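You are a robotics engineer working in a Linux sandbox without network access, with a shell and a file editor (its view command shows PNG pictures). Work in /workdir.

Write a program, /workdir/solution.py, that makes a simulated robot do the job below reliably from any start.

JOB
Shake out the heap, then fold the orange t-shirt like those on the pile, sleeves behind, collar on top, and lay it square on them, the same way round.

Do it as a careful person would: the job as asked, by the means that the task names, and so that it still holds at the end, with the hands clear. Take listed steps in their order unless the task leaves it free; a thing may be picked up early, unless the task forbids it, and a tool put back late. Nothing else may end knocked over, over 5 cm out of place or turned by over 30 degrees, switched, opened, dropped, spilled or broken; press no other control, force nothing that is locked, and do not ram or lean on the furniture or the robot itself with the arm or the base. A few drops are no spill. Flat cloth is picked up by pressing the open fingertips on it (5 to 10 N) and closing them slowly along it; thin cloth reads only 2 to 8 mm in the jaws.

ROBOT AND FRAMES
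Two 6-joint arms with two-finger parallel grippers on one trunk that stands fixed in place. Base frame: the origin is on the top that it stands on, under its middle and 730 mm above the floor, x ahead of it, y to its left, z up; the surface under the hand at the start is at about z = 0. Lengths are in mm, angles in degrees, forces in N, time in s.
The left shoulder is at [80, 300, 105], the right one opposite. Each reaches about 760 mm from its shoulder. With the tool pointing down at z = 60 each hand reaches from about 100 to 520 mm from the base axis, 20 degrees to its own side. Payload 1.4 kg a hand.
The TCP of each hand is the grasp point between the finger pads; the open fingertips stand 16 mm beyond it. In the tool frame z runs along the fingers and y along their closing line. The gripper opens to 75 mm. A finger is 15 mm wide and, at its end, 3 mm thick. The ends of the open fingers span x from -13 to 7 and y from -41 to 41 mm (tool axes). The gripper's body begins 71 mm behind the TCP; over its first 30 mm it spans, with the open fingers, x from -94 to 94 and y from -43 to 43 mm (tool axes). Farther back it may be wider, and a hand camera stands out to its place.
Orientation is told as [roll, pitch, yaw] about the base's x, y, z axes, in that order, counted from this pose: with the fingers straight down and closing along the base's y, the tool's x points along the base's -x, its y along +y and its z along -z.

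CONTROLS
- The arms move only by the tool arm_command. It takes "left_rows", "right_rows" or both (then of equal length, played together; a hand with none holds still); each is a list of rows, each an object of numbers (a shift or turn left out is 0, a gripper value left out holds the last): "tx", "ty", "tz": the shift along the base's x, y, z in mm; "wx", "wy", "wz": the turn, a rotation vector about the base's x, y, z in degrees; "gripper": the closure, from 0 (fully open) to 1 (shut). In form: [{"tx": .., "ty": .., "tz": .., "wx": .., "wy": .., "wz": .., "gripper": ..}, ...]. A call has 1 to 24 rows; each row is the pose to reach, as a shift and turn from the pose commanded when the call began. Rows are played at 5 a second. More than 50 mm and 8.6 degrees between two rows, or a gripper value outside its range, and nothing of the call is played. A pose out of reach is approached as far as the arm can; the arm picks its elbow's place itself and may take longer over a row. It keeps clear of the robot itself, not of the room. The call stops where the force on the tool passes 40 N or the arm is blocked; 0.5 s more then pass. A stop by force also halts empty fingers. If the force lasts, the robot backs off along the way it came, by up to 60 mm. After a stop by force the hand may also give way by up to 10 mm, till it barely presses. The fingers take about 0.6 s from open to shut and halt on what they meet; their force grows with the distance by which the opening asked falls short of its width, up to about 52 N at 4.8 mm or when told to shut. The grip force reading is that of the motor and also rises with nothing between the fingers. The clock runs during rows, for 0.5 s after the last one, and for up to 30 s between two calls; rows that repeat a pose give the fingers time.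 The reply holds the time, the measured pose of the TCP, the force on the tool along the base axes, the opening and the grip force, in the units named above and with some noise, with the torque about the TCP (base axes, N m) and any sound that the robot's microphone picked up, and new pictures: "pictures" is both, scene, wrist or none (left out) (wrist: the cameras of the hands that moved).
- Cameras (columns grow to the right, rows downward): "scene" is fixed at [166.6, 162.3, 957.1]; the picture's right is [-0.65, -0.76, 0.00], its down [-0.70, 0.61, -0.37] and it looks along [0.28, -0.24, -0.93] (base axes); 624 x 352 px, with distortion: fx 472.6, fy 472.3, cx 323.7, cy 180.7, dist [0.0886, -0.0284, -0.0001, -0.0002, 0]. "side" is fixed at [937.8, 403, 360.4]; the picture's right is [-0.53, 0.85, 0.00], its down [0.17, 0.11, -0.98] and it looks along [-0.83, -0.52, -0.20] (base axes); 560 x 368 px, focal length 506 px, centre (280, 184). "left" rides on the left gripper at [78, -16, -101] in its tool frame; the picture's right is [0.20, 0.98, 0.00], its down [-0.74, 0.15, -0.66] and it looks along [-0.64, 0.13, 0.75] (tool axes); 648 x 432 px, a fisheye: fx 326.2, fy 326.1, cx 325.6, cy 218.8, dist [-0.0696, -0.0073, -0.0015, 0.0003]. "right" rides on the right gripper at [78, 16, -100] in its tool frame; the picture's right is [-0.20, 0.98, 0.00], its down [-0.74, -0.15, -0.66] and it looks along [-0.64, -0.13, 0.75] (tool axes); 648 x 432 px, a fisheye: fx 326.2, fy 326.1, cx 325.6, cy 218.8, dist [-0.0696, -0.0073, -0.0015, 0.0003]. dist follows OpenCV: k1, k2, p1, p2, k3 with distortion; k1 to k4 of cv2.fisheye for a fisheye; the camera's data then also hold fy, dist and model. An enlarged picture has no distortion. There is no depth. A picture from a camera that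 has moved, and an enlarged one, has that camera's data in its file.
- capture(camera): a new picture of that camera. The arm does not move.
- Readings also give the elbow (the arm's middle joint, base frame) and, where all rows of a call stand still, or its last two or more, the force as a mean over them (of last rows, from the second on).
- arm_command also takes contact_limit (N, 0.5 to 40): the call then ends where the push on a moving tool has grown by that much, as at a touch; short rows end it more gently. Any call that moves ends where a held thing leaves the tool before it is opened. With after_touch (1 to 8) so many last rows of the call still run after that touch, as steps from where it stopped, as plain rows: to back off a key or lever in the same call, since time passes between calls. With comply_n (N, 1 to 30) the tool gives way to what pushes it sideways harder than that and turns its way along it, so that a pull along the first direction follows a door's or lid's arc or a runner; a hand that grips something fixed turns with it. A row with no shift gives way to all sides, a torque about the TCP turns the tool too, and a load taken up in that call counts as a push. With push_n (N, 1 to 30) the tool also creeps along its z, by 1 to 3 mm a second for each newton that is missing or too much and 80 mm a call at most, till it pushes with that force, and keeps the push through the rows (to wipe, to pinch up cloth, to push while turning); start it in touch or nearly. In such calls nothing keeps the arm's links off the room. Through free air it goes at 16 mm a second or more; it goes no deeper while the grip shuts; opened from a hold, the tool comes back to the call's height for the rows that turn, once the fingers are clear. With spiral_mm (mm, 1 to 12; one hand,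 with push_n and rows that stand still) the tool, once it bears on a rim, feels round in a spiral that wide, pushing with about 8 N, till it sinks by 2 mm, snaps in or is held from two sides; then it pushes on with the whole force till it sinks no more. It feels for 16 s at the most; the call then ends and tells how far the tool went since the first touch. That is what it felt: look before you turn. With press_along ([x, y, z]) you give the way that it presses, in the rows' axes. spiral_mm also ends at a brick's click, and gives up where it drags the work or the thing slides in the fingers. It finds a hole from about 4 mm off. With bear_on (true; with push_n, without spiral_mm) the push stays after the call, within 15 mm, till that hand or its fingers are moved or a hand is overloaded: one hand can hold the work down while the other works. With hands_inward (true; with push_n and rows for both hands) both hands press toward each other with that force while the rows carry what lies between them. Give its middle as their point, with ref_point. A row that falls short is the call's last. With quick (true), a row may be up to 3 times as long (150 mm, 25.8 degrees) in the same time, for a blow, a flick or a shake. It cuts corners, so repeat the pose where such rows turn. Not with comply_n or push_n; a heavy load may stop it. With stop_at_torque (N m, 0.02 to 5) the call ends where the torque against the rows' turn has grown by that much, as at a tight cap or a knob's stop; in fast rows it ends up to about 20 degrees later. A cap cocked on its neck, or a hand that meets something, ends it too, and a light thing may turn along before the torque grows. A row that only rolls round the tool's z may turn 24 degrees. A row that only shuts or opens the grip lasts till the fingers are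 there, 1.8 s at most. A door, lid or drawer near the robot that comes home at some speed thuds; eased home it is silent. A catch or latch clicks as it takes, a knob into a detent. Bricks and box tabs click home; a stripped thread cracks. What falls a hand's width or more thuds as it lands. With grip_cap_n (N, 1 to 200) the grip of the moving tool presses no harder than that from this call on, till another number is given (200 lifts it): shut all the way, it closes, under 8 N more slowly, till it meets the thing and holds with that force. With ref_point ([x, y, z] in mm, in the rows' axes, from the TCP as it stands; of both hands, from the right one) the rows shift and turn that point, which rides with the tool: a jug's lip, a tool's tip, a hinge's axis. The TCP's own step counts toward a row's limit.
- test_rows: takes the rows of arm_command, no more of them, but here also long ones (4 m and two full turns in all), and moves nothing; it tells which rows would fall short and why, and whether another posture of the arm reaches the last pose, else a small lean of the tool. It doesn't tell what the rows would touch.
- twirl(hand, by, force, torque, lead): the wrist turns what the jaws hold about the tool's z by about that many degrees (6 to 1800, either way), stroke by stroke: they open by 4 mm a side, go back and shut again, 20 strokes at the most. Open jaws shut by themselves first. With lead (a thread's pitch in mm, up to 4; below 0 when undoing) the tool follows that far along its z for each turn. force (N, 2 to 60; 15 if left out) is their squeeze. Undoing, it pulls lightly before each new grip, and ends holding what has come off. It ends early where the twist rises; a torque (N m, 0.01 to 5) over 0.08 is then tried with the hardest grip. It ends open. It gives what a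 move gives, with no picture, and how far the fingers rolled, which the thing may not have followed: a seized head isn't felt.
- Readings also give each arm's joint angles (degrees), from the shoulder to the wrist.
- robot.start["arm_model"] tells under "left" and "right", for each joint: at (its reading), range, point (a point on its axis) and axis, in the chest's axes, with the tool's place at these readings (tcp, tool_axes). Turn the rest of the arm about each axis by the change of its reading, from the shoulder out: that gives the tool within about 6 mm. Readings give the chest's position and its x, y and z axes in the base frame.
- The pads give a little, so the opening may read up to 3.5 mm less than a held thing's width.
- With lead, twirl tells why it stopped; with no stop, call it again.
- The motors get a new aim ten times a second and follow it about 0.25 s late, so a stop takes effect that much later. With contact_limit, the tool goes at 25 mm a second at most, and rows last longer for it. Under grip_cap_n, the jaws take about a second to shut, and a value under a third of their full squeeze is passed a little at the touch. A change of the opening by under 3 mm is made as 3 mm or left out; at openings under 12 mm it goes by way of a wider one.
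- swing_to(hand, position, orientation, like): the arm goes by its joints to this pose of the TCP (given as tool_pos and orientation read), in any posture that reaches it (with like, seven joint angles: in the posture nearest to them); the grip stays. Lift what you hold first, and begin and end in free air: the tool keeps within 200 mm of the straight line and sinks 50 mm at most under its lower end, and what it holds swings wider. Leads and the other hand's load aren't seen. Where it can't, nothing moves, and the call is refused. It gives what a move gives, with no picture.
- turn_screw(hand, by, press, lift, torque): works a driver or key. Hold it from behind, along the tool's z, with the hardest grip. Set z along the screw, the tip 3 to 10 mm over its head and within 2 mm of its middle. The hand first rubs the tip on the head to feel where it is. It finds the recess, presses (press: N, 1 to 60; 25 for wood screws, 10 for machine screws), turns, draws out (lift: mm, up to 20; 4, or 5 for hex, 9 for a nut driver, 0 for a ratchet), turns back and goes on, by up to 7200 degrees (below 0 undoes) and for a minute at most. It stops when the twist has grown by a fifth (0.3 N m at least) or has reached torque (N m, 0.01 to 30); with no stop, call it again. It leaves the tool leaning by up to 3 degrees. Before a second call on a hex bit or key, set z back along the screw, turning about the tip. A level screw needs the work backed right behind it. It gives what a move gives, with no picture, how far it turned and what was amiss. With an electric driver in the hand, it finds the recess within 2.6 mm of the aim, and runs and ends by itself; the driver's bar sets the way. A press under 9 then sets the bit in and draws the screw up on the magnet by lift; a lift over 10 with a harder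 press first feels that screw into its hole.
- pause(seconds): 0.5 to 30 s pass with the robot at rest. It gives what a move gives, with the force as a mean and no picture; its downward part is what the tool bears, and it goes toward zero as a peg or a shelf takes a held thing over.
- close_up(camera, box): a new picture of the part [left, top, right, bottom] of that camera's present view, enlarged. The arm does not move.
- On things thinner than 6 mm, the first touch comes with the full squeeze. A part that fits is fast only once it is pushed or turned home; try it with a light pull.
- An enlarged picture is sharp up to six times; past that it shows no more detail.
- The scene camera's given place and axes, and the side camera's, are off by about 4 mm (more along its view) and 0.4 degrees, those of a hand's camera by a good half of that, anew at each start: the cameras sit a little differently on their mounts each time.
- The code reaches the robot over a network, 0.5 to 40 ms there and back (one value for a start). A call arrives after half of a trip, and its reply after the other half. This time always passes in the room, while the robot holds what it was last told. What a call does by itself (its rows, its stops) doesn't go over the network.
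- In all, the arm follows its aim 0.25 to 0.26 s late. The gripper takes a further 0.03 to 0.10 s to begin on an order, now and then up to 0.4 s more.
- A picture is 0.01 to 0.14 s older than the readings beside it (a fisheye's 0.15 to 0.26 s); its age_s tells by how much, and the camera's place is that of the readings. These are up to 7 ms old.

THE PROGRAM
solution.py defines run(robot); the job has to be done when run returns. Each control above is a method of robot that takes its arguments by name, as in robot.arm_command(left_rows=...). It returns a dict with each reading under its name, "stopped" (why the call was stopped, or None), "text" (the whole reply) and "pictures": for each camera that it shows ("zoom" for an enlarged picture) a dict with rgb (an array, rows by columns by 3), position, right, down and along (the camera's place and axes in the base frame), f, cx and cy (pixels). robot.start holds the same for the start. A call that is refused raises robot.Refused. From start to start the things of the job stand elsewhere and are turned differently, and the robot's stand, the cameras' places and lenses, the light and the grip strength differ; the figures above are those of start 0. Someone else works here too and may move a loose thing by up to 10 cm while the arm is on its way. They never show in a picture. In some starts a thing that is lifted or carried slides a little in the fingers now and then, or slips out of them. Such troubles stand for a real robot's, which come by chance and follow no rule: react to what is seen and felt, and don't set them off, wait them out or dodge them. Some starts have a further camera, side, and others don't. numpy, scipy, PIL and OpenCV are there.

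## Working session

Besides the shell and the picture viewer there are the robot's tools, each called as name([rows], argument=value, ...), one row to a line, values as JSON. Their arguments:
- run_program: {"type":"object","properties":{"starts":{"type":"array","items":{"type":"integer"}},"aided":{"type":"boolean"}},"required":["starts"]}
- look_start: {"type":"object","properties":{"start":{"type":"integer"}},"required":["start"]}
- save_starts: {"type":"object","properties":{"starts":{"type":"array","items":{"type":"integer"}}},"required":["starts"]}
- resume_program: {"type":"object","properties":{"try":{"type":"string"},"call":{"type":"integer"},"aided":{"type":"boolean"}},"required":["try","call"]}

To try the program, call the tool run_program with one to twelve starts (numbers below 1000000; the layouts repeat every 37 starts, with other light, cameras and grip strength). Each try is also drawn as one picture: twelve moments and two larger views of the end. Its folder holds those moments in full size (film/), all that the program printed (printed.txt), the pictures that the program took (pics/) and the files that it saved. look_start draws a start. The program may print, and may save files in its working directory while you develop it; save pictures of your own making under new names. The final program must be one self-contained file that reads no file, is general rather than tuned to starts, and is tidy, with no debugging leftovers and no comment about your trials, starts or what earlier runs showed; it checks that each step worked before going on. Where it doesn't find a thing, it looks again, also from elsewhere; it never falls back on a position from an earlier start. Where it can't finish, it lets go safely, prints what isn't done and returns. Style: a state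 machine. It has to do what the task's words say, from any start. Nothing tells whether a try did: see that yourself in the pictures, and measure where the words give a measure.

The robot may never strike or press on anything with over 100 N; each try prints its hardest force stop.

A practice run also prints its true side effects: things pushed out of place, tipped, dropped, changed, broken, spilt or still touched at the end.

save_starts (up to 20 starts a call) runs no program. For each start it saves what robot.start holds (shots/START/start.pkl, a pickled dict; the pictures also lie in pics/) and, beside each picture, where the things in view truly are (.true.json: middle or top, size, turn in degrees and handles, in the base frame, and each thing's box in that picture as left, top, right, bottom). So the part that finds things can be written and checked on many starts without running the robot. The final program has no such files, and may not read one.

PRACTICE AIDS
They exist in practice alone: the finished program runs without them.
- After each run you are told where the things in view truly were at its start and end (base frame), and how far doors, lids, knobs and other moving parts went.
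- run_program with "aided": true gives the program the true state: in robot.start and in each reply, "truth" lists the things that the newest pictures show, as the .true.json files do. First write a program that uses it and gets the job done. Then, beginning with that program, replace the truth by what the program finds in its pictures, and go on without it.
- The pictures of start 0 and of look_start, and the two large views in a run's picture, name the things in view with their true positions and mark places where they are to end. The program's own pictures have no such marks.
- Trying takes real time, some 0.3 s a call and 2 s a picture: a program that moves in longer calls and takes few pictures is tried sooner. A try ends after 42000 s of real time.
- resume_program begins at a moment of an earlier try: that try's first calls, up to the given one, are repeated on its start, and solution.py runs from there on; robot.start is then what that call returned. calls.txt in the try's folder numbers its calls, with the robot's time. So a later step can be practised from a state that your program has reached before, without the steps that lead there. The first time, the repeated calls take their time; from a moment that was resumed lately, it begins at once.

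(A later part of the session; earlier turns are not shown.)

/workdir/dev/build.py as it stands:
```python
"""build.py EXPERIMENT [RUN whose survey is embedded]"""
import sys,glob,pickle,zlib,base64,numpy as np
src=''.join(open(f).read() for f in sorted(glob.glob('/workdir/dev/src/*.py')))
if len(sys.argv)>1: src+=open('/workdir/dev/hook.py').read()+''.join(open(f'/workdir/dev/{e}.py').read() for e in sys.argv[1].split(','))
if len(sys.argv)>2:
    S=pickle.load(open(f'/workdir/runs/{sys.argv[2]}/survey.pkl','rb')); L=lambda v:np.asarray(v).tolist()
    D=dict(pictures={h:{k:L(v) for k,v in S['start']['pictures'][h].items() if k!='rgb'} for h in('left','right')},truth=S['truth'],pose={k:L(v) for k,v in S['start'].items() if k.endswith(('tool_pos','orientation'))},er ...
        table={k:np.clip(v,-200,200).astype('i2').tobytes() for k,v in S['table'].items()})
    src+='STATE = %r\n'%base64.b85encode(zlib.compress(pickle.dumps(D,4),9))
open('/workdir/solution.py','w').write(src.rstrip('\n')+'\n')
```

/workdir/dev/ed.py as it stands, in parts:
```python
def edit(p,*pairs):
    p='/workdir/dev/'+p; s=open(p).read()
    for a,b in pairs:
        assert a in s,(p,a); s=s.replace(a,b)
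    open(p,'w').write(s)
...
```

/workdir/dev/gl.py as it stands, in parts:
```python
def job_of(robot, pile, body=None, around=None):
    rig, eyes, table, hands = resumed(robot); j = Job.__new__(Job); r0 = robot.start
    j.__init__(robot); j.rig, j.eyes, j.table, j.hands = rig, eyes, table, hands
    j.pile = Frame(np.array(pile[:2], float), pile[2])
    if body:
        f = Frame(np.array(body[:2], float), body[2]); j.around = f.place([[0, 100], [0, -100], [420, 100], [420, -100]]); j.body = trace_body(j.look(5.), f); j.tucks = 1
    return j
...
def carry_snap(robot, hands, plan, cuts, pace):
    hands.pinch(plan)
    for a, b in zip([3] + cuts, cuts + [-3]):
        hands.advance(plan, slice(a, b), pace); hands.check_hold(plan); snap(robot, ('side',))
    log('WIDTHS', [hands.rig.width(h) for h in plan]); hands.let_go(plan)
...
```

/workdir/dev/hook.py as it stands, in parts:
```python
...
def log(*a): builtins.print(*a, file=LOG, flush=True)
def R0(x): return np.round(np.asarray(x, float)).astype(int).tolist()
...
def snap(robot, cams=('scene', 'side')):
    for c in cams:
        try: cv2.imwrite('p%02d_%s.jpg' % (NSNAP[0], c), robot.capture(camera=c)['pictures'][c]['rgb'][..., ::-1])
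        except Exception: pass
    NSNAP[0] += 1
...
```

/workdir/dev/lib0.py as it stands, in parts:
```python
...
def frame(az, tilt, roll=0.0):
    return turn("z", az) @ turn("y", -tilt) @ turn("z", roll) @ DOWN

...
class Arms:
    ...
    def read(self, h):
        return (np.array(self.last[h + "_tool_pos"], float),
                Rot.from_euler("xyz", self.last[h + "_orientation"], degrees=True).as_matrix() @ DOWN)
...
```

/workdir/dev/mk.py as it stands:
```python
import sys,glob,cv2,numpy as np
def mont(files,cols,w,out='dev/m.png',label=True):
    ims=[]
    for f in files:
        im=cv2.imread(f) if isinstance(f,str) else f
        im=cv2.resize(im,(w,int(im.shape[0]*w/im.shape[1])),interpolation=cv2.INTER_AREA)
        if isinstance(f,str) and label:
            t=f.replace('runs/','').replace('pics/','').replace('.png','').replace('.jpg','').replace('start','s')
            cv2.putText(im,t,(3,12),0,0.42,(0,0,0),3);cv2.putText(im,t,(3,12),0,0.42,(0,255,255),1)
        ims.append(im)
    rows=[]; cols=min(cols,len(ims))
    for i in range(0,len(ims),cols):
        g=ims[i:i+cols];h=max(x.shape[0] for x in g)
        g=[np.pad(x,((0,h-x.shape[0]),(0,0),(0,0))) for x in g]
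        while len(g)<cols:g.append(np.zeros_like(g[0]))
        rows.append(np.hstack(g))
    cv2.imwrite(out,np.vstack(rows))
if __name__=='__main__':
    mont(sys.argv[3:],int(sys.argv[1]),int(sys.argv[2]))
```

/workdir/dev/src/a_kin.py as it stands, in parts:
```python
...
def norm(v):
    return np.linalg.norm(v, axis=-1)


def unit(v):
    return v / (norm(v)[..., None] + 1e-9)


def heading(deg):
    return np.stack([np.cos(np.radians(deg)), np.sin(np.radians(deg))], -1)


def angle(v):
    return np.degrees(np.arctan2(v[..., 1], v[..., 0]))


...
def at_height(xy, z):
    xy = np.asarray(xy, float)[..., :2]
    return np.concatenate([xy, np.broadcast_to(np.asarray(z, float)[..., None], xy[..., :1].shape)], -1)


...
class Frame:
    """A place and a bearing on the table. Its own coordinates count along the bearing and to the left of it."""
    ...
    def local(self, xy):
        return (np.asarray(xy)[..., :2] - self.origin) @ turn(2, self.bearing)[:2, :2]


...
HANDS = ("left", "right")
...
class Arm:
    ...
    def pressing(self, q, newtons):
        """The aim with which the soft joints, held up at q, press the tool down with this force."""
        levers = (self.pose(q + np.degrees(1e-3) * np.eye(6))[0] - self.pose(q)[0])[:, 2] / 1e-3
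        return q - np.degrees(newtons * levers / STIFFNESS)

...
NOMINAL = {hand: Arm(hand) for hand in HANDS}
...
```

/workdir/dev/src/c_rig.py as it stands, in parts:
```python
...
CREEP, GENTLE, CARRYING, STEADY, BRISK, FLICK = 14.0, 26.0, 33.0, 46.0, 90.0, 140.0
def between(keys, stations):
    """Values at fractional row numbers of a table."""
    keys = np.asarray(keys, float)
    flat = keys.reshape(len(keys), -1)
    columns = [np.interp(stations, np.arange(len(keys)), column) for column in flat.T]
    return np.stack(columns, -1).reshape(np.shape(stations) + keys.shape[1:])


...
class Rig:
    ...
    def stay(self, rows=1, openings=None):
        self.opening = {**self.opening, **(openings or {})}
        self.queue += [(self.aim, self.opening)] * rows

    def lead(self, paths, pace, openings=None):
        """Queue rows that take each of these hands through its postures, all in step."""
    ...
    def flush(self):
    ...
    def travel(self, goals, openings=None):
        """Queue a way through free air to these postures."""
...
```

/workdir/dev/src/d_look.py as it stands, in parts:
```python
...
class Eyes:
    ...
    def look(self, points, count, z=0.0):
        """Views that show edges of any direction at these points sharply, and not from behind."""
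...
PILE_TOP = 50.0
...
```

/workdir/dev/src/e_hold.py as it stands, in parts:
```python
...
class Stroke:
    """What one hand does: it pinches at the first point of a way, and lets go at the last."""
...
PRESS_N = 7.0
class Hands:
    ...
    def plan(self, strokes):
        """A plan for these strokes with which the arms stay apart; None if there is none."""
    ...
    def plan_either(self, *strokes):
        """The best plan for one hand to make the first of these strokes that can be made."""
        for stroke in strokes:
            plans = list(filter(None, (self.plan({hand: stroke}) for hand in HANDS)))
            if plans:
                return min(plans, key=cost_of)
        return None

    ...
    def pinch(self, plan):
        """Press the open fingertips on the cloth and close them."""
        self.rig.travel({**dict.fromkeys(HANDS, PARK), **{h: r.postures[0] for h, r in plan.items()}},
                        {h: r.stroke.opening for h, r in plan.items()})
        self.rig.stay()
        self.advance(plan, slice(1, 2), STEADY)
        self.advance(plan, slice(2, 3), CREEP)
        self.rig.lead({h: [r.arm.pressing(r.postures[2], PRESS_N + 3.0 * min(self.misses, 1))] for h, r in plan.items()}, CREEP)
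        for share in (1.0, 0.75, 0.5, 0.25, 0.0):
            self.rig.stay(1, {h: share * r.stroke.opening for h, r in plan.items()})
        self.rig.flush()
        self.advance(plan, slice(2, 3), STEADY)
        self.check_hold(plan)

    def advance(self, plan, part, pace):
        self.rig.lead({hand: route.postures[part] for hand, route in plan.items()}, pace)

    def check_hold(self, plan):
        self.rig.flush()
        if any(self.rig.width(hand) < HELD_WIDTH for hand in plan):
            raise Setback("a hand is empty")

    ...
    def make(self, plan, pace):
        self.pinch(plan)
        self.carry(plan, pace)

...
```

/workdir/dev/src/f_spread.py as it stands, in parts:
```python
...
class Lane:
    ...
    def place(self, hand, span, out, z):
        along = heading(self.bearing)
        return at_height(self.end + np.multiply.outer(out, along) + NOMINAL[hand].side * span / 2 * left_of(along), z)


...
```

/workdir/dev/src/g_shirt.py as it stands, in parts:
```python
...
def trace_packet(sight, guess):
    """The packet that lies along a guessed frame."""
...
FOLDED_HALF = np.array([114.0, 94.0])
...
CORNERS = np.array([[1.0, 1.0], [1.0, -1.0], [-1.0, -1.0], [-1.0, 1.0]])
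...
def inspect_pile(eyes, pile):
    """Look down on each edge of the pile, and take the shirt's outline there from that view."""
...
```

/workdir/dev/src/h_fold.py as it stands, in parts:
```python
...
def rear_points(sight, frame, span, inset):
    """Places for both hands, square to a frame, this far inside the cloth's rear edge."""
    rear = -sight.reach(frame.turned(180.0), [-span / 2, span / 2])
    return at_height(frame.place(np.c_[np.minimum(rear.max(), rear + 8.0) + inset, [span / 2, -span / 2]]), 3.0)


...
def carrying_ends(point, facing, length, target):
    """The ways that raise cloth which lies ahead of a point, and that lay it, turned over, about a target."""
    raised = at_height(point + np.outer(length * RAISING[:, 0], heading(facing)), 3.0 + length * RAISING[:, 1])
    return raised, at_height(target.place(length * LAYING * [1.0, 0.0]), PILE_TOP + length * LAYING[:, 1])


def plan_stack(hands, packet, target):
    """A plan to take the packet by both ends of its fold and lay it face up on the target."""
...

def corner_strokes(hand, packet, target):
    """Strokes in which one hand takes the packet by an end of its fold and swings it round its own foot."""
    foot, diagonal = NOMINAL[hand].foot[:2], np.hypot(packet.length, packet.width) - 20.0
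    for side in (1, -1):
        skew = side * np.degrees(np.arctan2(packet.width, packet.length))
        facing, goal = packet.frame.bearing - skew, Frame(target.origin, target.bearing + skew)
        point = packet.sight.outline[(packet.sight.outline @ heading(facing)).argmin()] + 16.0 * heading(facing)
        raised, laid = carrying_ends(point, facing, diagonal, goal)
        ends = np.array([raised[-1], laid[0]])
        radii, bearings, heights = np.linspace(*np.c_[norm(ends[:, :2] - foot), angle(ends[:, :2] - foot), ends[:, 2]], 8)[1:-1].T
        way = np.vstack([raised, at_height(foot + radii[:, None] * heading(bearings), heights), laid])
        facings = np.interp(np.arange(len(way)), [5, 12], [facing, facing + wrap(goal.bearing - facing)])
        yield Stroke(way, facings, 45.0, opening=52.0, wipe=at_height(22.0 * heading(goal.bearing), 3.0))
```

View /workdir/dev/m.png

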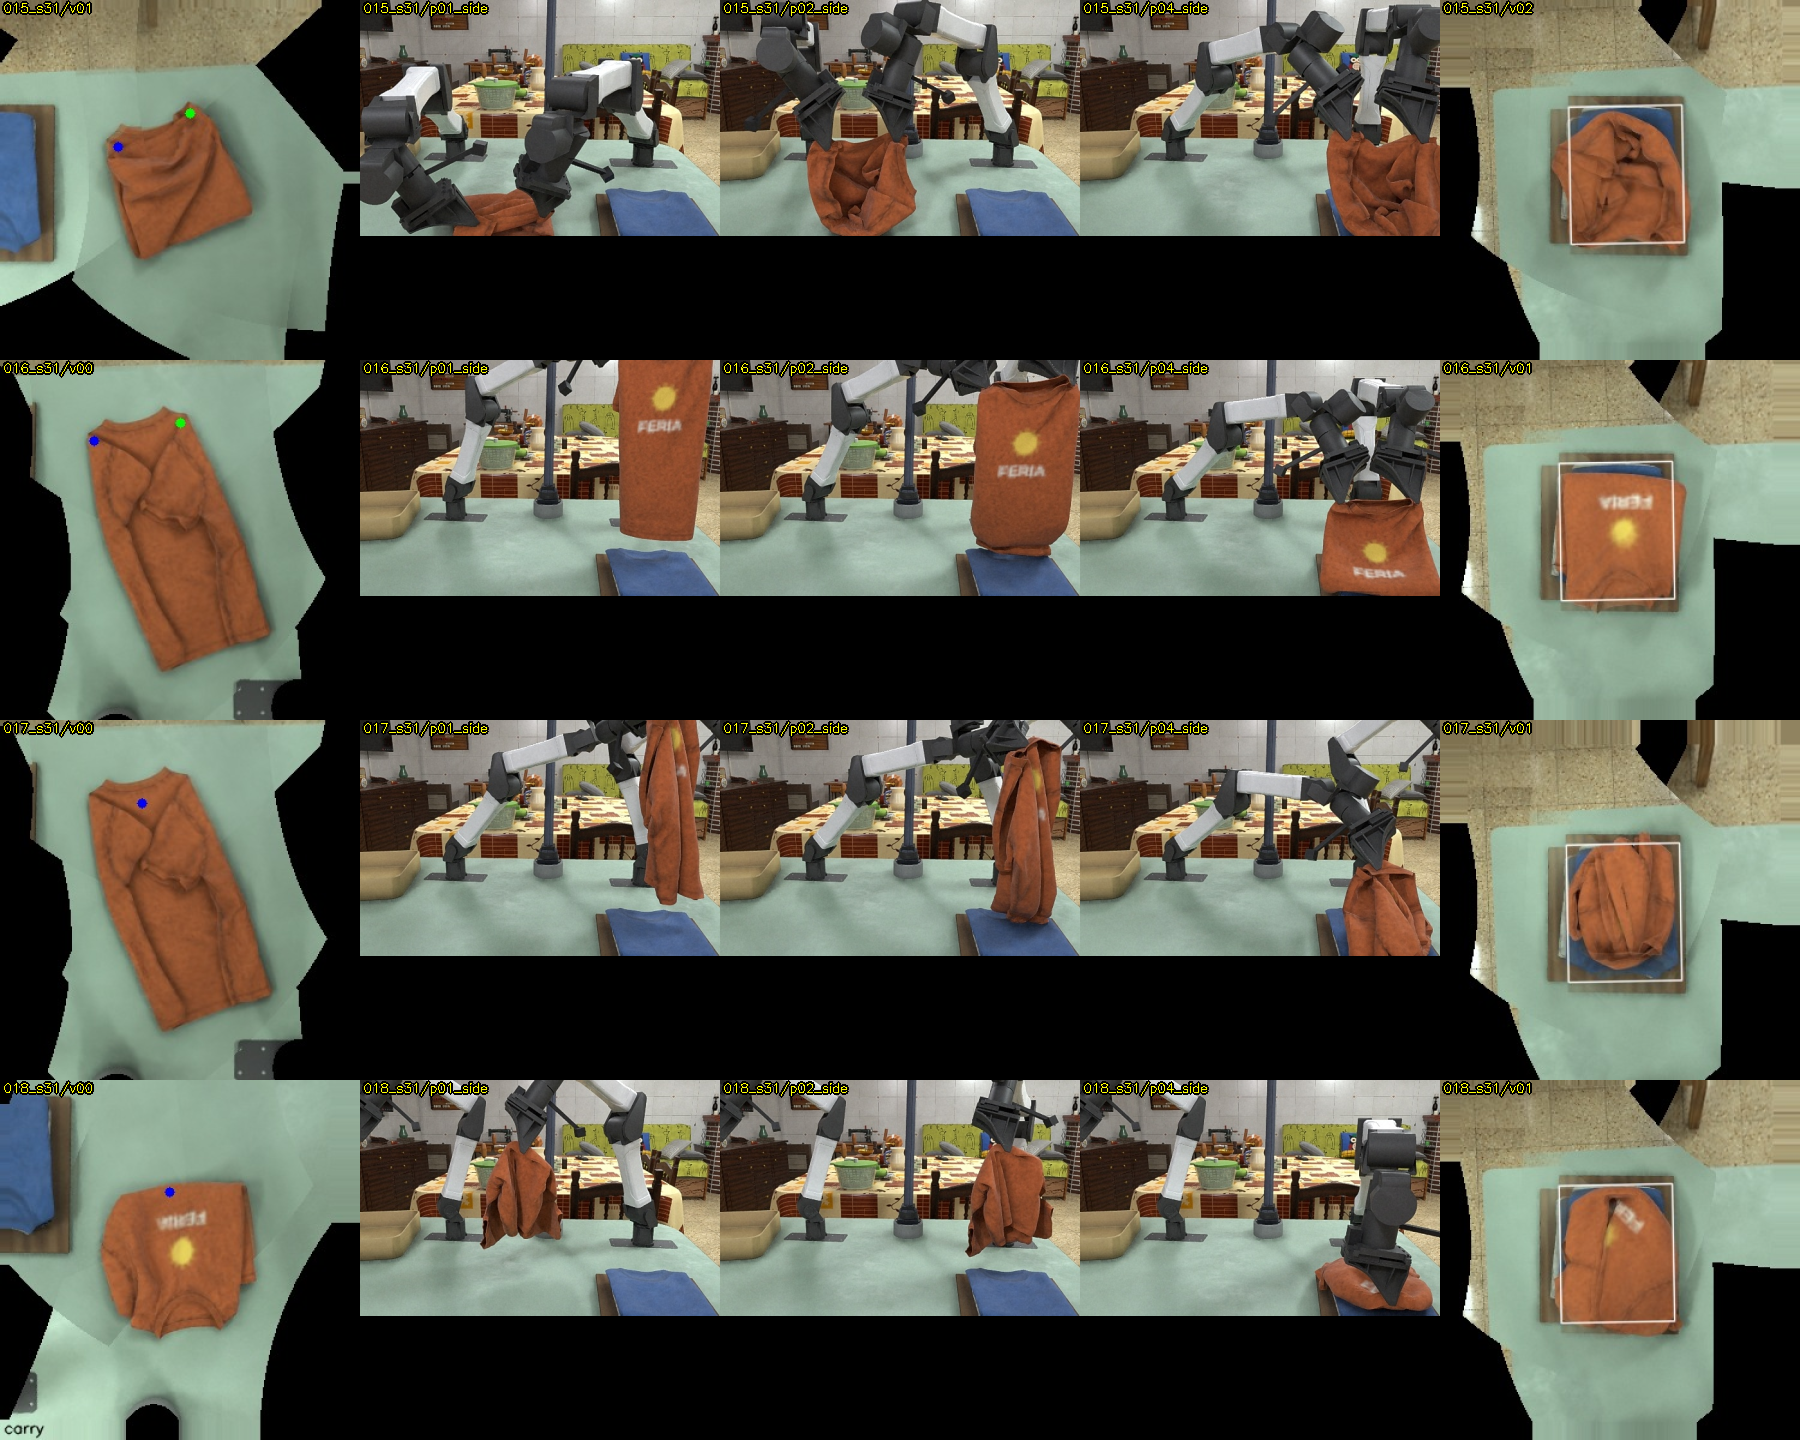

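```bash
cd /workdir; cp -r dev/src dev/src_v3; cat dev/ed.py; cat > /tmp/e.py <<'E'
exec(open('/workdir/dev/ed.py').read())
s=open('/workdir/dev/src/h_fold.py').read(); s=s[:s.index('def corner_strokes')]
s+='''def plan_lone_stack(hands, packet, target):
    """The same with one hand in the middle of the fold, for a pile that only this hand reaches."""
    point = rear_points(packet.sight, packet.frame, 20.0, 8.0).mean(0)[:2]
    raised, laid = carrying_ends(point, packet.frame.bearing, packet.length, target)
    hand = min(HANDS, key=lambda h: norm(target.origin - NOMINAL[h].foot[:2]))
    foot, plans = NOMINAL[hand].foot[:2], []
    ends = np.array([raised[-1, :2], laid[0, :2]]) - foot
    for radius, rounds in itertools.product((None, 170.0), (0.0, 360.0, -360.0)):
        radii = between([norm(ends[0]), *[radius or norm(ends).mean()] * 2, norm(ends[1])], np.linspace(0, 3, 9))
        swing = foot + radii[:, None] * heading(np.linspace(*angle(ends), 9))
        way = np.vstack([raised, at_height(swing, np.linspace(raised[-1, 2], laid[0, 2], 9))[1:-1], laid])
        facings = np.interp(np.arange(len(way)), [5, 13], [packet.frame.bearing, target.bearing + rounds])
        plans.append(hands.plan({hand: Stroke(way, facings, 30.0, np.linspace(15.0, 0.0, len(way)), 52.0,
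                                              at_height(22.0 * heading(target.bearing), 3.0))}))
    return min(filter(None, plans), key=cost_of, default=None)


'''
open('/workdir/dev/src/h_fold.py','w').write(s)
edit('src/e_hold.py',('''        self.rig.lead({h: [r.arm.pressing(r.postures[2], PRESS_N + 3.0 * min(self.misses, 1))] for h, r in plan.items()}, CREEP)
        for share in (1.0, 0.75, 0.5, 0.25, 0.0):
            self.rig.stay(1, {h: share * r.stroke.opening for h, r in plan.items()})
''','''        for i, share in enumerate((1.0, 1.0, 0.84, 0.68, 0.52, 0.36, 0.2, 0.0)):
            newtons = PRESS_N + 3.0 * min(self.misses, 1) + i % 2
            self.rig.lead({h: [r.arm.pressing(r.postures[2], newtons)] for h, r in plan.items()}, CREEP,
                          {h: share * r.stroke.opening for h, r in plan.items()})
'''))
E
python3 /tmp/e.py; cat > dev/g4.py <<'E'
GOALS = np.array([[105, 83], [105, -83], [-89, -88], [-89, 88]], float)
def corners_of(k, pile):
    L = pile.local(k.sight.outline); return L[(L @ (CORNERS * [[1, 1], [1, 1], [.6, 1], [.6, 1]]).T).argmax(0)]
def tug(robot, j, k):
    C = corners_of(k, j.pile); lack = np.maximum((GOALS - C) * CORNERS, 0); i = norm(lack).argmax(); log('NOTE corners', R0(C), 'lack', R0(norm(lack)))
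    if norm(lack[i]) < 12: return False
    pull = GOALS[i] - C[i]; a = C[i] - CORNERS[i] * [14, 14]
    way = at_height(j.pile.place(np.linspace(a, a + pull + 4 * unit(pull), 5)), PILE_TOP + np.array([4, 16, 20, 18, 12]))
    d = j.pile.bearing + angle(pull)
    j.hands.make(j.hands.plan_either(Stroke(way, d, 30., opening=44., wipe=at_height(15 * heading(d), 3.))), CREEP); return True
def main(robot):
    j = job_of(robot, (431, 249, 1.2)); f = Frame(np.array([324., -131.]), 18.); j.around = f.place([[0, 100], [0, -100], [230, 100], [230, -100]])
    p = trace_packet(j.look(10.), f)
    carry_snap(robot, j.hands, plan_lone_stack(j.hands, p, j.pile), [6, 8, 17, 20], 34.)
    for n in range(6):
        k = inspect_pile(j.eyes, j.pile); snap(robot, ('side',))
        if n == 5 or not tug(robot, j, k): break
E
python3 dev/build.py trace,gl,g4 019_start31; cat dev/tres.py; python3 dev/tres.py 025_start31 5 2>&1 | tail -20 | cut -c1-200
```

```text
def edit(p,*pairs):
    p='/workdir/dev/'+p; s=open(p).read()
    for a,b in pairs:
        assert a in s,(p,a); s=s.replace(a,b)
    open(p,'w').write(s)
def cut(p,a,b,new):
    p='/workdir/dev/'+p; s=open(p).read(); i=s.index(a); j=s.index(b,i) if b else len(s); open(p,'w').write(s[:i]+new+s[j:])
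"""dry run of a resumed experiment: tres.py RUN LOOK"""
import sys,os; sys.path.insert(0,'/workdir/dev'); from fake import *
os.makedirs('/tmp/w',exist_ok=True); os.chdir('/tmp/w'); exec(compile(open('/workdir/solution.py').read(),'/workdir/solution.py','exec'))
def rect(t): return np.array(t['centre'][:2])+np.array([[1,1],[1,-1],[-1,-1],[-1,1]])*t['size'][:2]/2@turn(2,t['yaw'])[:2,:2].T
s=int(sys.argv[1].split('start')[1].split('_')[0])%37; f=Painter(globals(),s,[]); T={t['name']:t for t in f.start['truth']}
D=pickle.load(open(f'/workdir/runs/{sys.argv[1]}/look{int(sys.argv[2]):02d}.pkl','rb')); shirt=D['outline']; f.errors=D['errors']
f.polys=[([[-150,420],[650,420],[650,-800],[-150,-800]],(140,168,146)),(rect(T['linen board']),(120,95,70)),(shirt,(170,90,55))]
run(f); print(''.join(l[:200]+'\n' for l in open('log.txt').read().split('\n') if not l.startswith(('  #','LOOK'))))
PINCH [('l', (0, -10, 0), (0, 0, 15), 3.4)]
WIDTHS [5]
OVERHANG far,left,near,right [-69, -301, -39, 153] med [-99, -308, -99, 151] collar 174 30.0 False ([[-61, -474, 2], [-65, -411, 1], [-68, -333, 1], [12, -454, 1]], [-65, -400], 102.0)
NOTE corners [[42, -217], [37, -247], [-71, -245], [-73, -237]] lack [307, 68, 18, 325]
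PINCH [('l', (0, 0, 0), (0, 0, 0), 0.3)]
OVERHANG far,left,near,right [-69, -301, -39, 153] med [-99, -308, -99, 151] collar 174 30.0 False ([[-61, -474, 2], [-65, -411, 1], [-68, -333, 1], [12, -454, 1]], [-65, -400], 102.0)
NOTE corners [[42, -217], [37, -247], [-71, -245], [-73, -237]] lack [307, 68, 18, 325]
PINCH [('l', (0, 0, 0), (0, 0, 0), 0.3)]
OVERHANG far,left,near,right [-69, -301, -39, 153] med [-99, -308, -99, 151] collar 174 30.0 False ([[-61, -474, 2], [-65, -411, 1], [-68, -333, 1], [12, -454, 1]], [-65, -400], 102.0)
NOTE corners [[42, -217], [37, -247], [-71, -245], [-73, -237]] lack [307, 68, 18, 325]
PINCH [('l', (0, 0, 0), (0, 0, 0), 0.3)]
OVERHANG far,left,near,right [-69, -301, -39, 153] med [-99, -308, -99, 151] collar 174 30.0 False ([[-61, -474, 2], [-65, -411, 1], [-68, -333, 1], [12, -454, 1]], [-65, -400], 102.0)
NOTE corners [[42, -217], [37, -247], [-71, -245], [-73, -237]] lack [307, 68, 18, 325]
PINCH [('l', (0, 0, 0), (0, 0, 0), 0.3)]
OVERHANG far,left,near,right [-69, -301, -39, 153] med [-99, -308, -99, 151] collar 174 30.0 False ([[-61, -474, 2], [-65, -411, 1], [-68, -333, 1], [12, -454, 1]], [-65, -400], 102.0)
NOTE corners [[42, -217], [37, -247], [-71, -245], [-73, -237]] lack [307, 68, 18, 325]
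PINCH [('l', (0, 0, 0), (0, 0, 0), 0.3)]
OVERHANG far,left,near,right [-69, -301, -39, 153] med [-99, -308, -99, 151] collar 174 30.0 False ([[-61, -474, 2], [-65, -411, 1], [-68, -333, 1], [12, -454, 1]], [-65, -400], 102.0)
```

resume_program(try="025_start31", call=215, aided=true)

```text
start 31: the program ran to its end; ended at 576 s after 115 calls; force stops 0; side effects: none; picture: runs/027_start31/film.png
truly, at the start (base frame, mm): orange t-shirt middle [390.0, -182.0, 32.0], its own corners (two of the hem, then the upper outer ends) [[380.0, -226.0, 2.0], [375.0, -163.0, 1.0], [370.0, -85.0, 1.0], [453.0, -205.0, 1.0]], the middle of its top edge [374.0, -152.0, 51.0], 20% lying open; folded blue t-shirt middle [430.0, 248.0, 39.0], turned 91.0 degrees; folded white t-shirt middle [431.0, 258.0, 18.0], turned 88.0 degrees; linen board middle [431.0, 253.0, 4.0], turned 89.0 degrees; small wash basket middle [139.0, -550.0, 33.0], turned 103.0 degrees
truly, at the end (base frame, mm): orange t-shirt middle [441.0, 245.0, 60.0], its own corners (two of the hem, then the upper outer ends) [[341.0, 174.0, 58.0], [445.0, 348.0, 46.0], [360.0, 387.0, 22.0], [426.0, 252.0, 69.0]], the middle of its top edge [355.0, 306.0, 51.0], 32% lying open; folded blue t-shirt middle [430.0, 248.0, 39.0], turned 91.0 degrees; linen board middle [431.0, 253.0, 4.0], turned 89.0 degrees; small wash basket middle [139.0, -550.0, 33.0], turned 103.0 degrees
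```

```bash
cd /workdir; ls runs | tail -2; grep -v LOOK runs/027_start31/log.txt | grep -v "w0.0 r.*w0.0" | cut -c1-200; d=runs/027_start31; python3 dev/mk.py 6 330 $d/v*.jpg $d/p*.jpg
```

```text
026_start9
027_start31
PACKET [327, -135] 24.1 [220, 184] fill 0.93
PINCH [('l', (0, -10, 0), (0, 0, 15), 3.4)]
  #9 t=416.3 (+6.7, 24 rows, real 32) l [326, -133, 23] F[2, -2, 8] w35.4 r [180, -503, 343] F[0, 0, -1] w0.0  
  #10 t=417.7 (+1.4, 4 rows, real 44) l [327, -131, 20] F[1, -4, 6] w3.0 r [180, -503, 343] F[0, -1, 0] w0.0  
  #11 t=418.7 (+1.0, 1 rows, real 55) l [329, -130, 23] F[-1, 4, 0] w3.0 r [180, -503, 343] F[1, 0, -1] w0.0  
  #12 t=420.6 (+1.9, 7 rows, real 81) l [433, -77, 201] F[2, -4, 1] w3.0 r [180, -503, 343] F[0, 0, 0] w0.0  
  #14 t=422.4 (+1.8, 6 rows, real 110) l [481, -52, 315] F[2, -2, 1] w3.0 r [180, -503, 343] F[0, 0, 0] w0.0  
  #16 t=425.5 (+3.1, 13 rows, real 148) l [300, 247, 277] F[1, -1, 2] w3.0 r [180, -503, 343] F[0, 1, -1] w0.0  
  #18 t=427.4 (+1.9, 6 rows, real 166) l [408, 250, 182] F[-2, 1, -2] w3.0 r [180, -503, 343] F[0, 0, -1] w0.0  
  #20 t=428.8 (+1.4, 4 rows, real 182) l [508, 252, 95] F[-4, 1, -1] w3.0 r [180, -503, 343] F[0, -1, 0] w0.0  
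WIDTHS [3.0]
  #22 t=430.7 (+1.9, 6 rows, real 206) l [533, 253, 160] F[-4, 1, -2] w27.0 r [180, -503, 343] F[1, 0, -1] w0.0  
OVERHANG far,left,near,right [-14, 30, 66, -9] med [-31, 11, 21, -21] collar -32 7.5 False ([[-84, -55, 67], [-93, 68, 54], [-180, 19, 45], [-42, 25, 66]], [-102, 44], 103.0)
NOTE corners [[6, 102], [79, -60], [-64, -85], [-128, 76]] lack [99, 35, 25, 12]
PINCH [('l', (-15, 0, 0), (-15, 0, 0), 0.7)]
  #35 t=450.1 (+3.2, 11 rows, real 231) l [386, 317, 176] F[1, -1, 1] w43.7 r [180, -503, 343] F[0, 0, -1] w0.0  
  #36 t=454.7 (+4.6, 18 rows, real 275) l [421, 335, 68] F[0, 0, 6] w5.4 r [180, -503, 343] F[1, 1, -1] w0.0  
  #37 t=455.4 (+0.7, 1 rows, real 288) l [422, 336, 71] F[2, -1, 1] w5.4 r [180, -503, 343] F[1, 0, -1] w0.0  
  #38 t=457.6 (+2.2, 8 rows, real 323) l [522, 322, 84] F[-4, 0, -1] w5.4 r [180, -503, 343] F[0, 0, 0] w0.0  
  #39 t=459.9 (+2.3, 7 rows, real 343) l [538, 312, 144] F[2, 0, 1] w29.4 r [180, -503, 343] F[0, 0, 0] w0.0  
OVERHANG far,left,near,right [18, 31, -22, 0] med [13, 14, -39, -34] collar 42 4.4 False ([[-63, -24, 67], [17, 98, 46], [-76, 125, 38], [21, 36, 68]], [-61, 68], 102.0)
NOTE corners [[114, 93], [113, -69], [-57, -59], [-81, 121]] lack [0, 14, 43, 8]
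PINCH [('l', (0, 0, 0), (0, 0, 0), 0.1)]
  #52 t=482.3 (+5.8, 24 rows, real 396) l [387, 205, 72] F[0, 0, 6] w5.4 r [180, -503, 343] F[1, 0, -1] w0.0  
  #53 t=483.0 (+0.7, 1 rows, real 408) l [387, 206, 75] F[-1, 1, 1] w5.4 r [180, -503, 343] F[0, 0, 0] w0.0  
  #54 t=484.4 (+1.4, 4 rows, real 432) l [354, 172, 82] F[3, -1, 1] w5.1 r [180, -503, 343] F[0, 1, 0] w0.0  
  #55 t=486.1 (+1.7, 5 rows, real 451) l [340, 162, 140] F[-1, 0, -2] w29.2 r [180, -503, 343] F[0, -1, -1] w0.0  
OVERHANG far,left,near,right [-2, 45, 19, 35] med [-14, 20, 5, 16] collar 62 4.8 False ([[-109, -58, 56], [16, 99, 47], [-67, 140, 18], [-15, 6, 70]], [-74, 68], 91.0)
NOTE corners [[98, 96], [78, -106], [-90, -91], [-77, 135]] lack [7, 27, 0, 12]
PINCH [('l', (0, -10, 0), (0, -10, 0), 0.9)]
  #68 t=507.7 (+6.2, 24 rows, real 506) l [493, 160, 69] F[-2, 1, 3] w8.4 r [180, -503, 343] F[0, 0, -1] w0.0  
  #69 t=508.4 (+0.7, 1 rows, real 516) l [493, 162, 69] F[-2, 0, 6] w3.5 r [180, -503, 343] F[0, 1, 0] w0.0  
  #70 t=509.2 (+0.8, 1 rows, real 528) l [492, 162, 73] F[-3, 1, -1] w3.5 r [180, -503, 343] F[0, 0, -1] w0.0  
  #71 t=510.6 (+1.4, 4 rows, real 545) l [519, 185, 87] F[-1, 0, -1] w3.5 r [180, -503, 343] F[1, 0, -1] w0.0  
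  #72 t=512.7 (+2.1, 7 rows, real 564) l [531, 196, 150] F[0, 1, 0] w27.5 r [180, -503, 343] F[0, 0, 0] w0.0  
OVERHANG far,left,near,right [1, 45, 5, 23] med [-5, 20, 0, 11] collar 54 3.6 False ([[-94, -72, 58], [16, 99, 46], [-67, 140, 18], [-11, 6, 70]], [-75, 66], 90.0)
NOTE corners [[100, 98], [108, -81], [-70, -105], [-77, 135]] lack [5, 2, 19, 12]
PINCH [('l', (0, 0, 0), (0, 0, 0), 0.0)]
  #84 t=532.5 (+5.0, 20 rows, real 610) l [367, 155, 70] F[1, 0, 5] w2.4 r [180, -503, 343] F[0, 1, -2] w0.0  
  #85 t=533.2 (+0.7, 1 rows, real 619) l [369, 153, 72] F[0, 0, 1] w2.4 r [180, -503, 343] F[0, 0, -1] w0.0  
  #86 t=534.4 (+1.2, 3 rows, real 631) l [354, 170, 81] F[2, -1, 0] w2.4 r [180, -503, 343] F[0, 0, 0] w0.0  
  #87 t=536.1 (+1.7, 5 rows, real 646) l [340, 181, 141] F[0, 0, -2] w26.2 r [180, -503, 343] F[1, 0, -1] w0.0  
OVERHANG far,left,near,right [1, 41, 13, 31] med [-10, 16, 1, 14] collar 60 4.2 False ([[-104, -65, 56], [16, 99, 46], [-67, 140, 18], [-12, 7, 70]], [-76, 64], 90.0)
NOTE corners [[106, 85], [84, -90], [-86, -99], [-79, 133]] lack [0, 21, 3, 10]
PINCH [('l', (0, -10, 0), (0, -10, 0), 1.2)]
  #99 t=552.9 (+3.2, 11 rows, real 662) l [482, 180, 170] F[-3, 0, -1] w44.0 r [180, -503, 343] F[0, 0, -1] w0.0  
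  #100 t=556.6 (+3.7, 16 rows, real 688) l [497, 176, 69] F[2, 0, 7] w4.3 r [180, -503, 343] F[0, 0, 0] w0.0  
  #101 t=557.3 (+0.7, 1 rows, real 696) l [498, 176, 76] F[-4, 1, -1] w4.1 r [180, -503, 343] F[0, 0, -1] w0.0  
  #102 t=558.5 (+1.2, 3 rows, real 708) l [521, 185, 85] F[-3, 0, -1] w4.1 r [180, -503, 343] F[0, 0, -1] w0.0  
  #103 t=560.8 (+2.3, 8 rows, real 727) l [536, 195, 150] F[0, 0, -2] w28.1 r [180, -503, 343] F[1, 0, -1] w0.0  
OVERHANG far,left,near,right [5, 43, -1, 31] med [-1, 20, -6, 16] collar 58 3.8 False ([[-92, -73, 58], [16, 99, 46], [-68, 139, 22], [-5, 3, 69]], [-75, 59], 89.0)
```

View /workdir/dev/m.png

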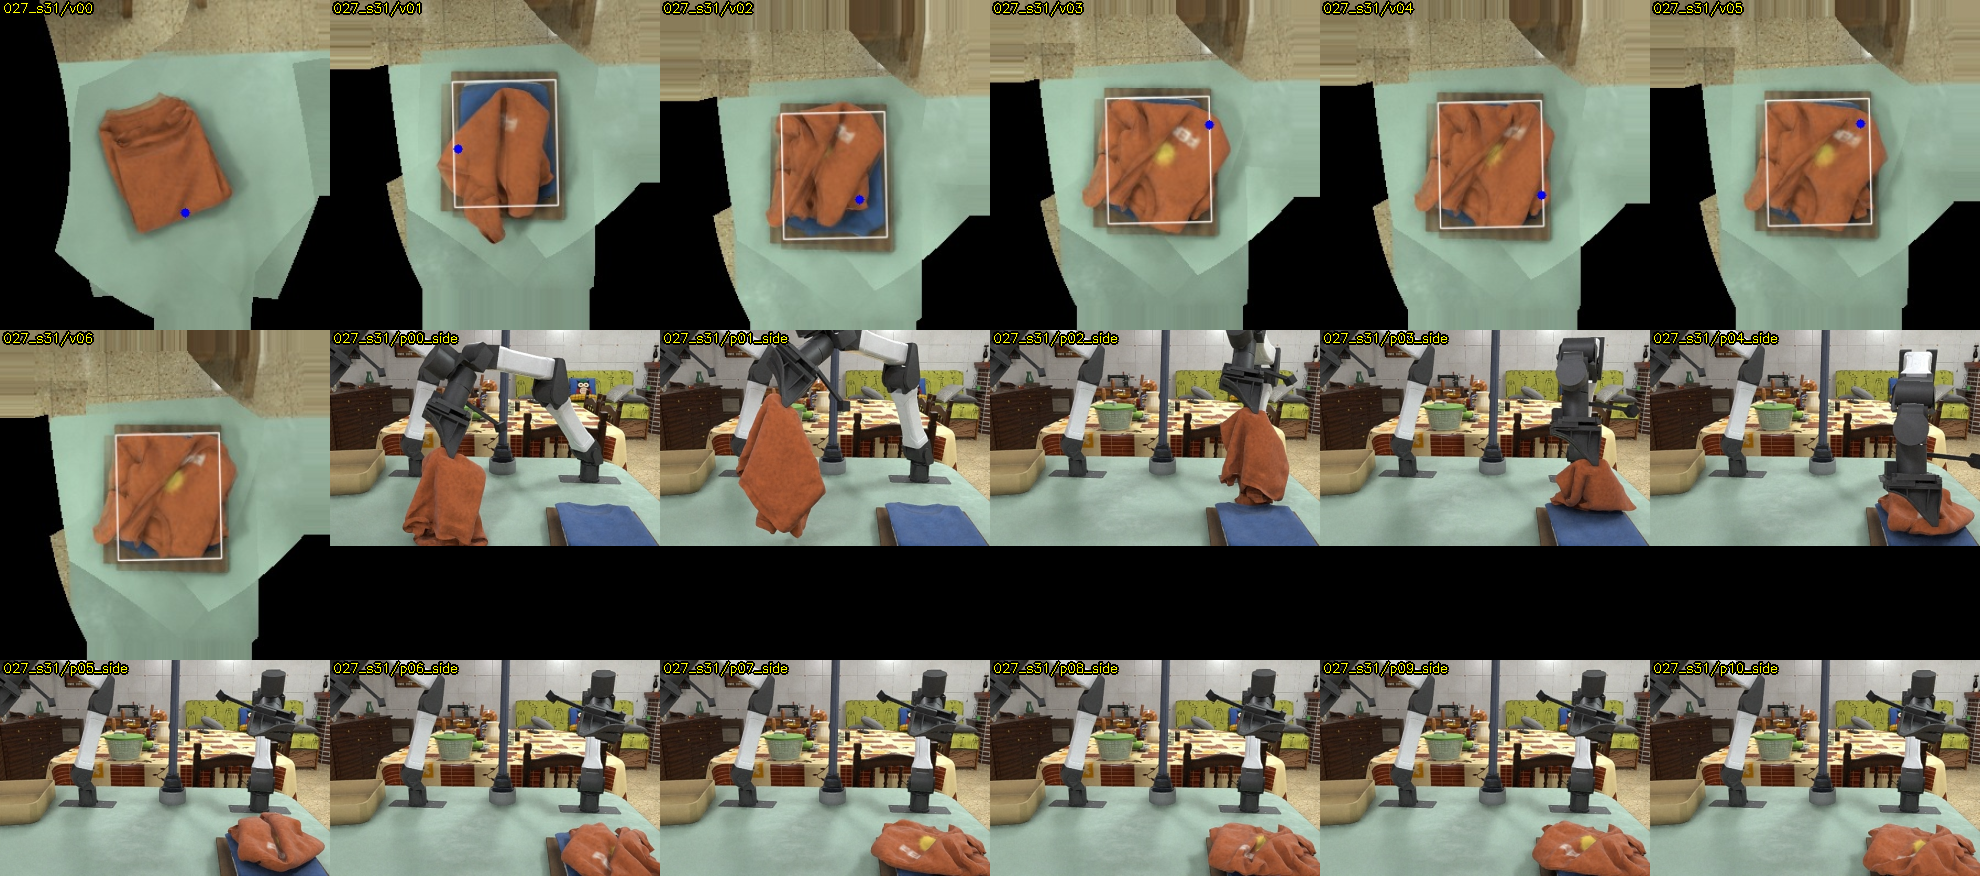

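```bash
cd /workdir; cat > dev/g5.py <<'E'
def flip_on_table(robot, j):
    global PILE_TOP
    f = Frame(np.array([324., -131.]), 18.); j.around = f.place([[0, 100], [0, -100], [230, 100], [230, -100]])
    p = trace_packet(j.look(10.), f); T = Frame(np.array([350., -70.]), 5.)
    PILE_TOP = 0.; plan = plan_stack(j.hands, p, T); PILE_TOP = 50.
    j.make(plan, CARRYING); j.around = T.place(CORNERS * FOLDED_HALF)
    return trace_packet(j.look(10.), Frame(T.place([110, 0]), 185.))
def spread_open(hands, plan, i, newtons, top=75.):
    for n, w in enumerate(np.r_[0, 0, np.linspace(15, top, 7), top]):
        hands.rig.lead({h: [r.arm.pressing(r.postures[i], newtons + n % 2)] for h, r in plan.items()}, CREEP, {h: w for h in plan})
    hands.rig.flush()
def main(robot):
    j = job_of(robot, (431, 249, 1.2)); p = flip_on_table(robot, j); H = j.hands; log('NOTE flipped at call', robot.n)
    pt = p.frame.place([30, 0]); L = p.length - 22
    raised, laid = carrying_ends(pt, p.frame.bearing, L, Frame(j.pile.place([-5, 0]), j.pile.bearing)); laid[-1, 2] = PILE_TOP + 8
    way = np.vstack([raised, np.linspace(raised[-1], laid[0], 4)[1:-1], laid])
    plan = H.plan({'left': Stroke(way, np.interp(np.arange(16), [5, 8], [p.frame.bearing - 90, j.pile.bearing + 90]), 5., opening=75.)})
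    H.misses = 1; H.pinch(plan); snap(robot, ('side',))
    for a, b in ((3, 6), (6, 8), (8, 12), (12, 15), (15, -3)):
        H.advance(plan, slice(a, b), 30.); H.check_hold(plan); snap(robot, ('side',))
    spread_open(H, plan, -4, 8.); H.advance(plan, slice(-3, None), GENTLE)
    inspect_pile(j.eyes, j.pile); snap(robot, ('side',))
    for u in (0, -60):
        plan = H.plan({'left': Stroke(at_height(j.pile.place([[u, 0]]), PILE_TOP + 6.), j.pile.bearing + 90., 5., opening=0.)})
        H.rig.travel({'left': plan['left'].postures[0]}); H.advance(plan, slice(1, 3), GENTLE); spread_open(H, plan, 2, 5.); H.advance(plan, slice(-3, None), GENTLE)
        inspect_pile(j.eyes, j.pile); snap(robot, ('side',))
E
python3 dev/build.py trace,gl,g5 019_start31; python3 dev/tres.py 025_start31 5 2>&1 | tail -20 | cut -c1-120
```

```text
PACKET [332, -133] 23.8 [219, 178] fill 0.86
PINCH [('r', (-15, 20, 0), (0, 20, 0), 4.9), ('l', (0, -20, 0), (0, -20, 0), 3.5)]
PACKET [531, -55] 201.6 [215, 175] fill 0.90
NOTE flipped at call 19
PINCH [('l', (0, 30, 0), (60, 0, 0), 8.8)]
OVERHANG far,left,near,right [-69, -301, -39, 153] med [-99, -308, -99, 151] collar 174 30.0 False ([[-61, -474, 2], [-6
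OVERHANG far,left,near,right [-69, -301, -39, 153] med [-99, -308, -99, 151] collar 174 30.0 False ([[-61, -474, 2], [-6
OVERHANG far,left,near,right [-69, -301, -39, 153] med [-99, -308, -99, 151] collar 174 30.0 False ([[-61, -474, 2], [-6
```

resume_program(try="025_start31", call=215, aided=true)

```text
start 31: the program ran to its end; ended at 512 s after 70 calls; force stops 0; side effects: none; picture: runs/028_start31/film.png
truly, at the start (base frame, mm): orange t-shirt middle [390.0, -182.0, 32.0], its own corners (two of the hem, then the upper outer ends) [[380.0, -226.0, 2.0], [375.0, -163.0, 1.0], [370.0, -85.0, 1.0], [453.0, -205.0, 1.0]], the middle of its top edge [374.0, -152.0, 51.0], 20% lying open; folded blue t-shirt middle [430.0, 248.0, 39.0], turned 91.0 degrees; folded white t-shirt middle [431.0, 258.0, 18.0], turned 88.0 degrees; linen board middle [431.0, 253.0, 4.0], turned 89.0 degrees; small wash basket middle [139.0, -550.0, 33.0], turned 103.0 degrees
truly, at the end (base frame, mm): orange t-shirt middle [428.0, 252.0, 65.0], its own corners (two of the hem, then the upper outer ends) [[371.0, 217.0, 54.0], [383.0, 276.0, 66.0], [341.0, 309.0, 66.0], [426.0, 270.0, 78.0]], the middle of its top edge [304.0, 277.0, 54.0], 26% lying open; folded blue t-shirt middle [430.0, 248.0, 39.0], turned 91.0 degrees; folded white t-shirt middle [431.0, 259.0, 18.0], turned 88.0 degrees; linen board middle [431.0, 253.0, 4.0], turned 89.0 degrees; small wash basket middle [139.0, -550.0, 33.0], turned 103.0 degrees
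```

```bash
cd /workdir; cat > dev/last.sh <<'E'
d=$(ls -d /workdir/runs/* | tail -1); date; grep -v LOOK $d/log.txt | grep -v "^  #" | cut -c1-200; grep -o " w[0-9]\.[0-9]\| w1[0-9]\.[0-9]" $d/log.txt | grep -v w0.0 | uniq | tr -d '\n'; grep -E "STOPPED|ODD" $d/log.txt | cut -c1-250; python3 /workdir/dev/mk.py ${1:-6} ${2:-330} $d/v*.jpg $(ls $d/p*.jpg 2>/dev/null)
E
bash dev/last.sh 5 380
```

```text
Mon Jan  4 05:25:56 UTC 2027
PACKET [326, -135] 23.9 [222, 183] fill 0.92
PINCH [('r', (15, 20, 0), (15, 20, 15), 5.9), ('l', (15, -20, 0), (15, -10, 0), 2.8)]
PACKET [473, -62] 188.7 [224, 191] fill 0.93
NOTE flipped at call 20
PINCH [('l', (0, -20, 0), (0, -10, 0), 3.0)]
OVERHANG far,left,near,right [-12, -6, 25, -1] med [-18, -20, 16, -10] collar -5 5.9 False ([[-60, -34, 64], [-50, 6, 78], [-87, 36, 67], [-6, 11, 96]], [-124, 7], 106.0)
OVERHANG far,left,near,right [-12, -4, 23, 0] med [-17, -18, 14, -4] collar -6 5.3 False ([[-59, -39, 65], [-48, 11, 75], [-89, 38, 67], [-4, 15, 76]], [-119, 7], 97.0)
OVERHANG far,left,near,right [-12, 16, 24, 0] med [-19, -10, 16, -16] collar 4 5.6 False ([[-61, -31, 54], [-47, 28, 66], [-89, 62, 66], [-5, 21, 78]], [-126, 31], 96.0)
 w6.5 w7.6 w6.2 w7.3 w6.2 w7.0 w6.2 w7.0 w6.5 w6.2 w5.9 w5.7
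```

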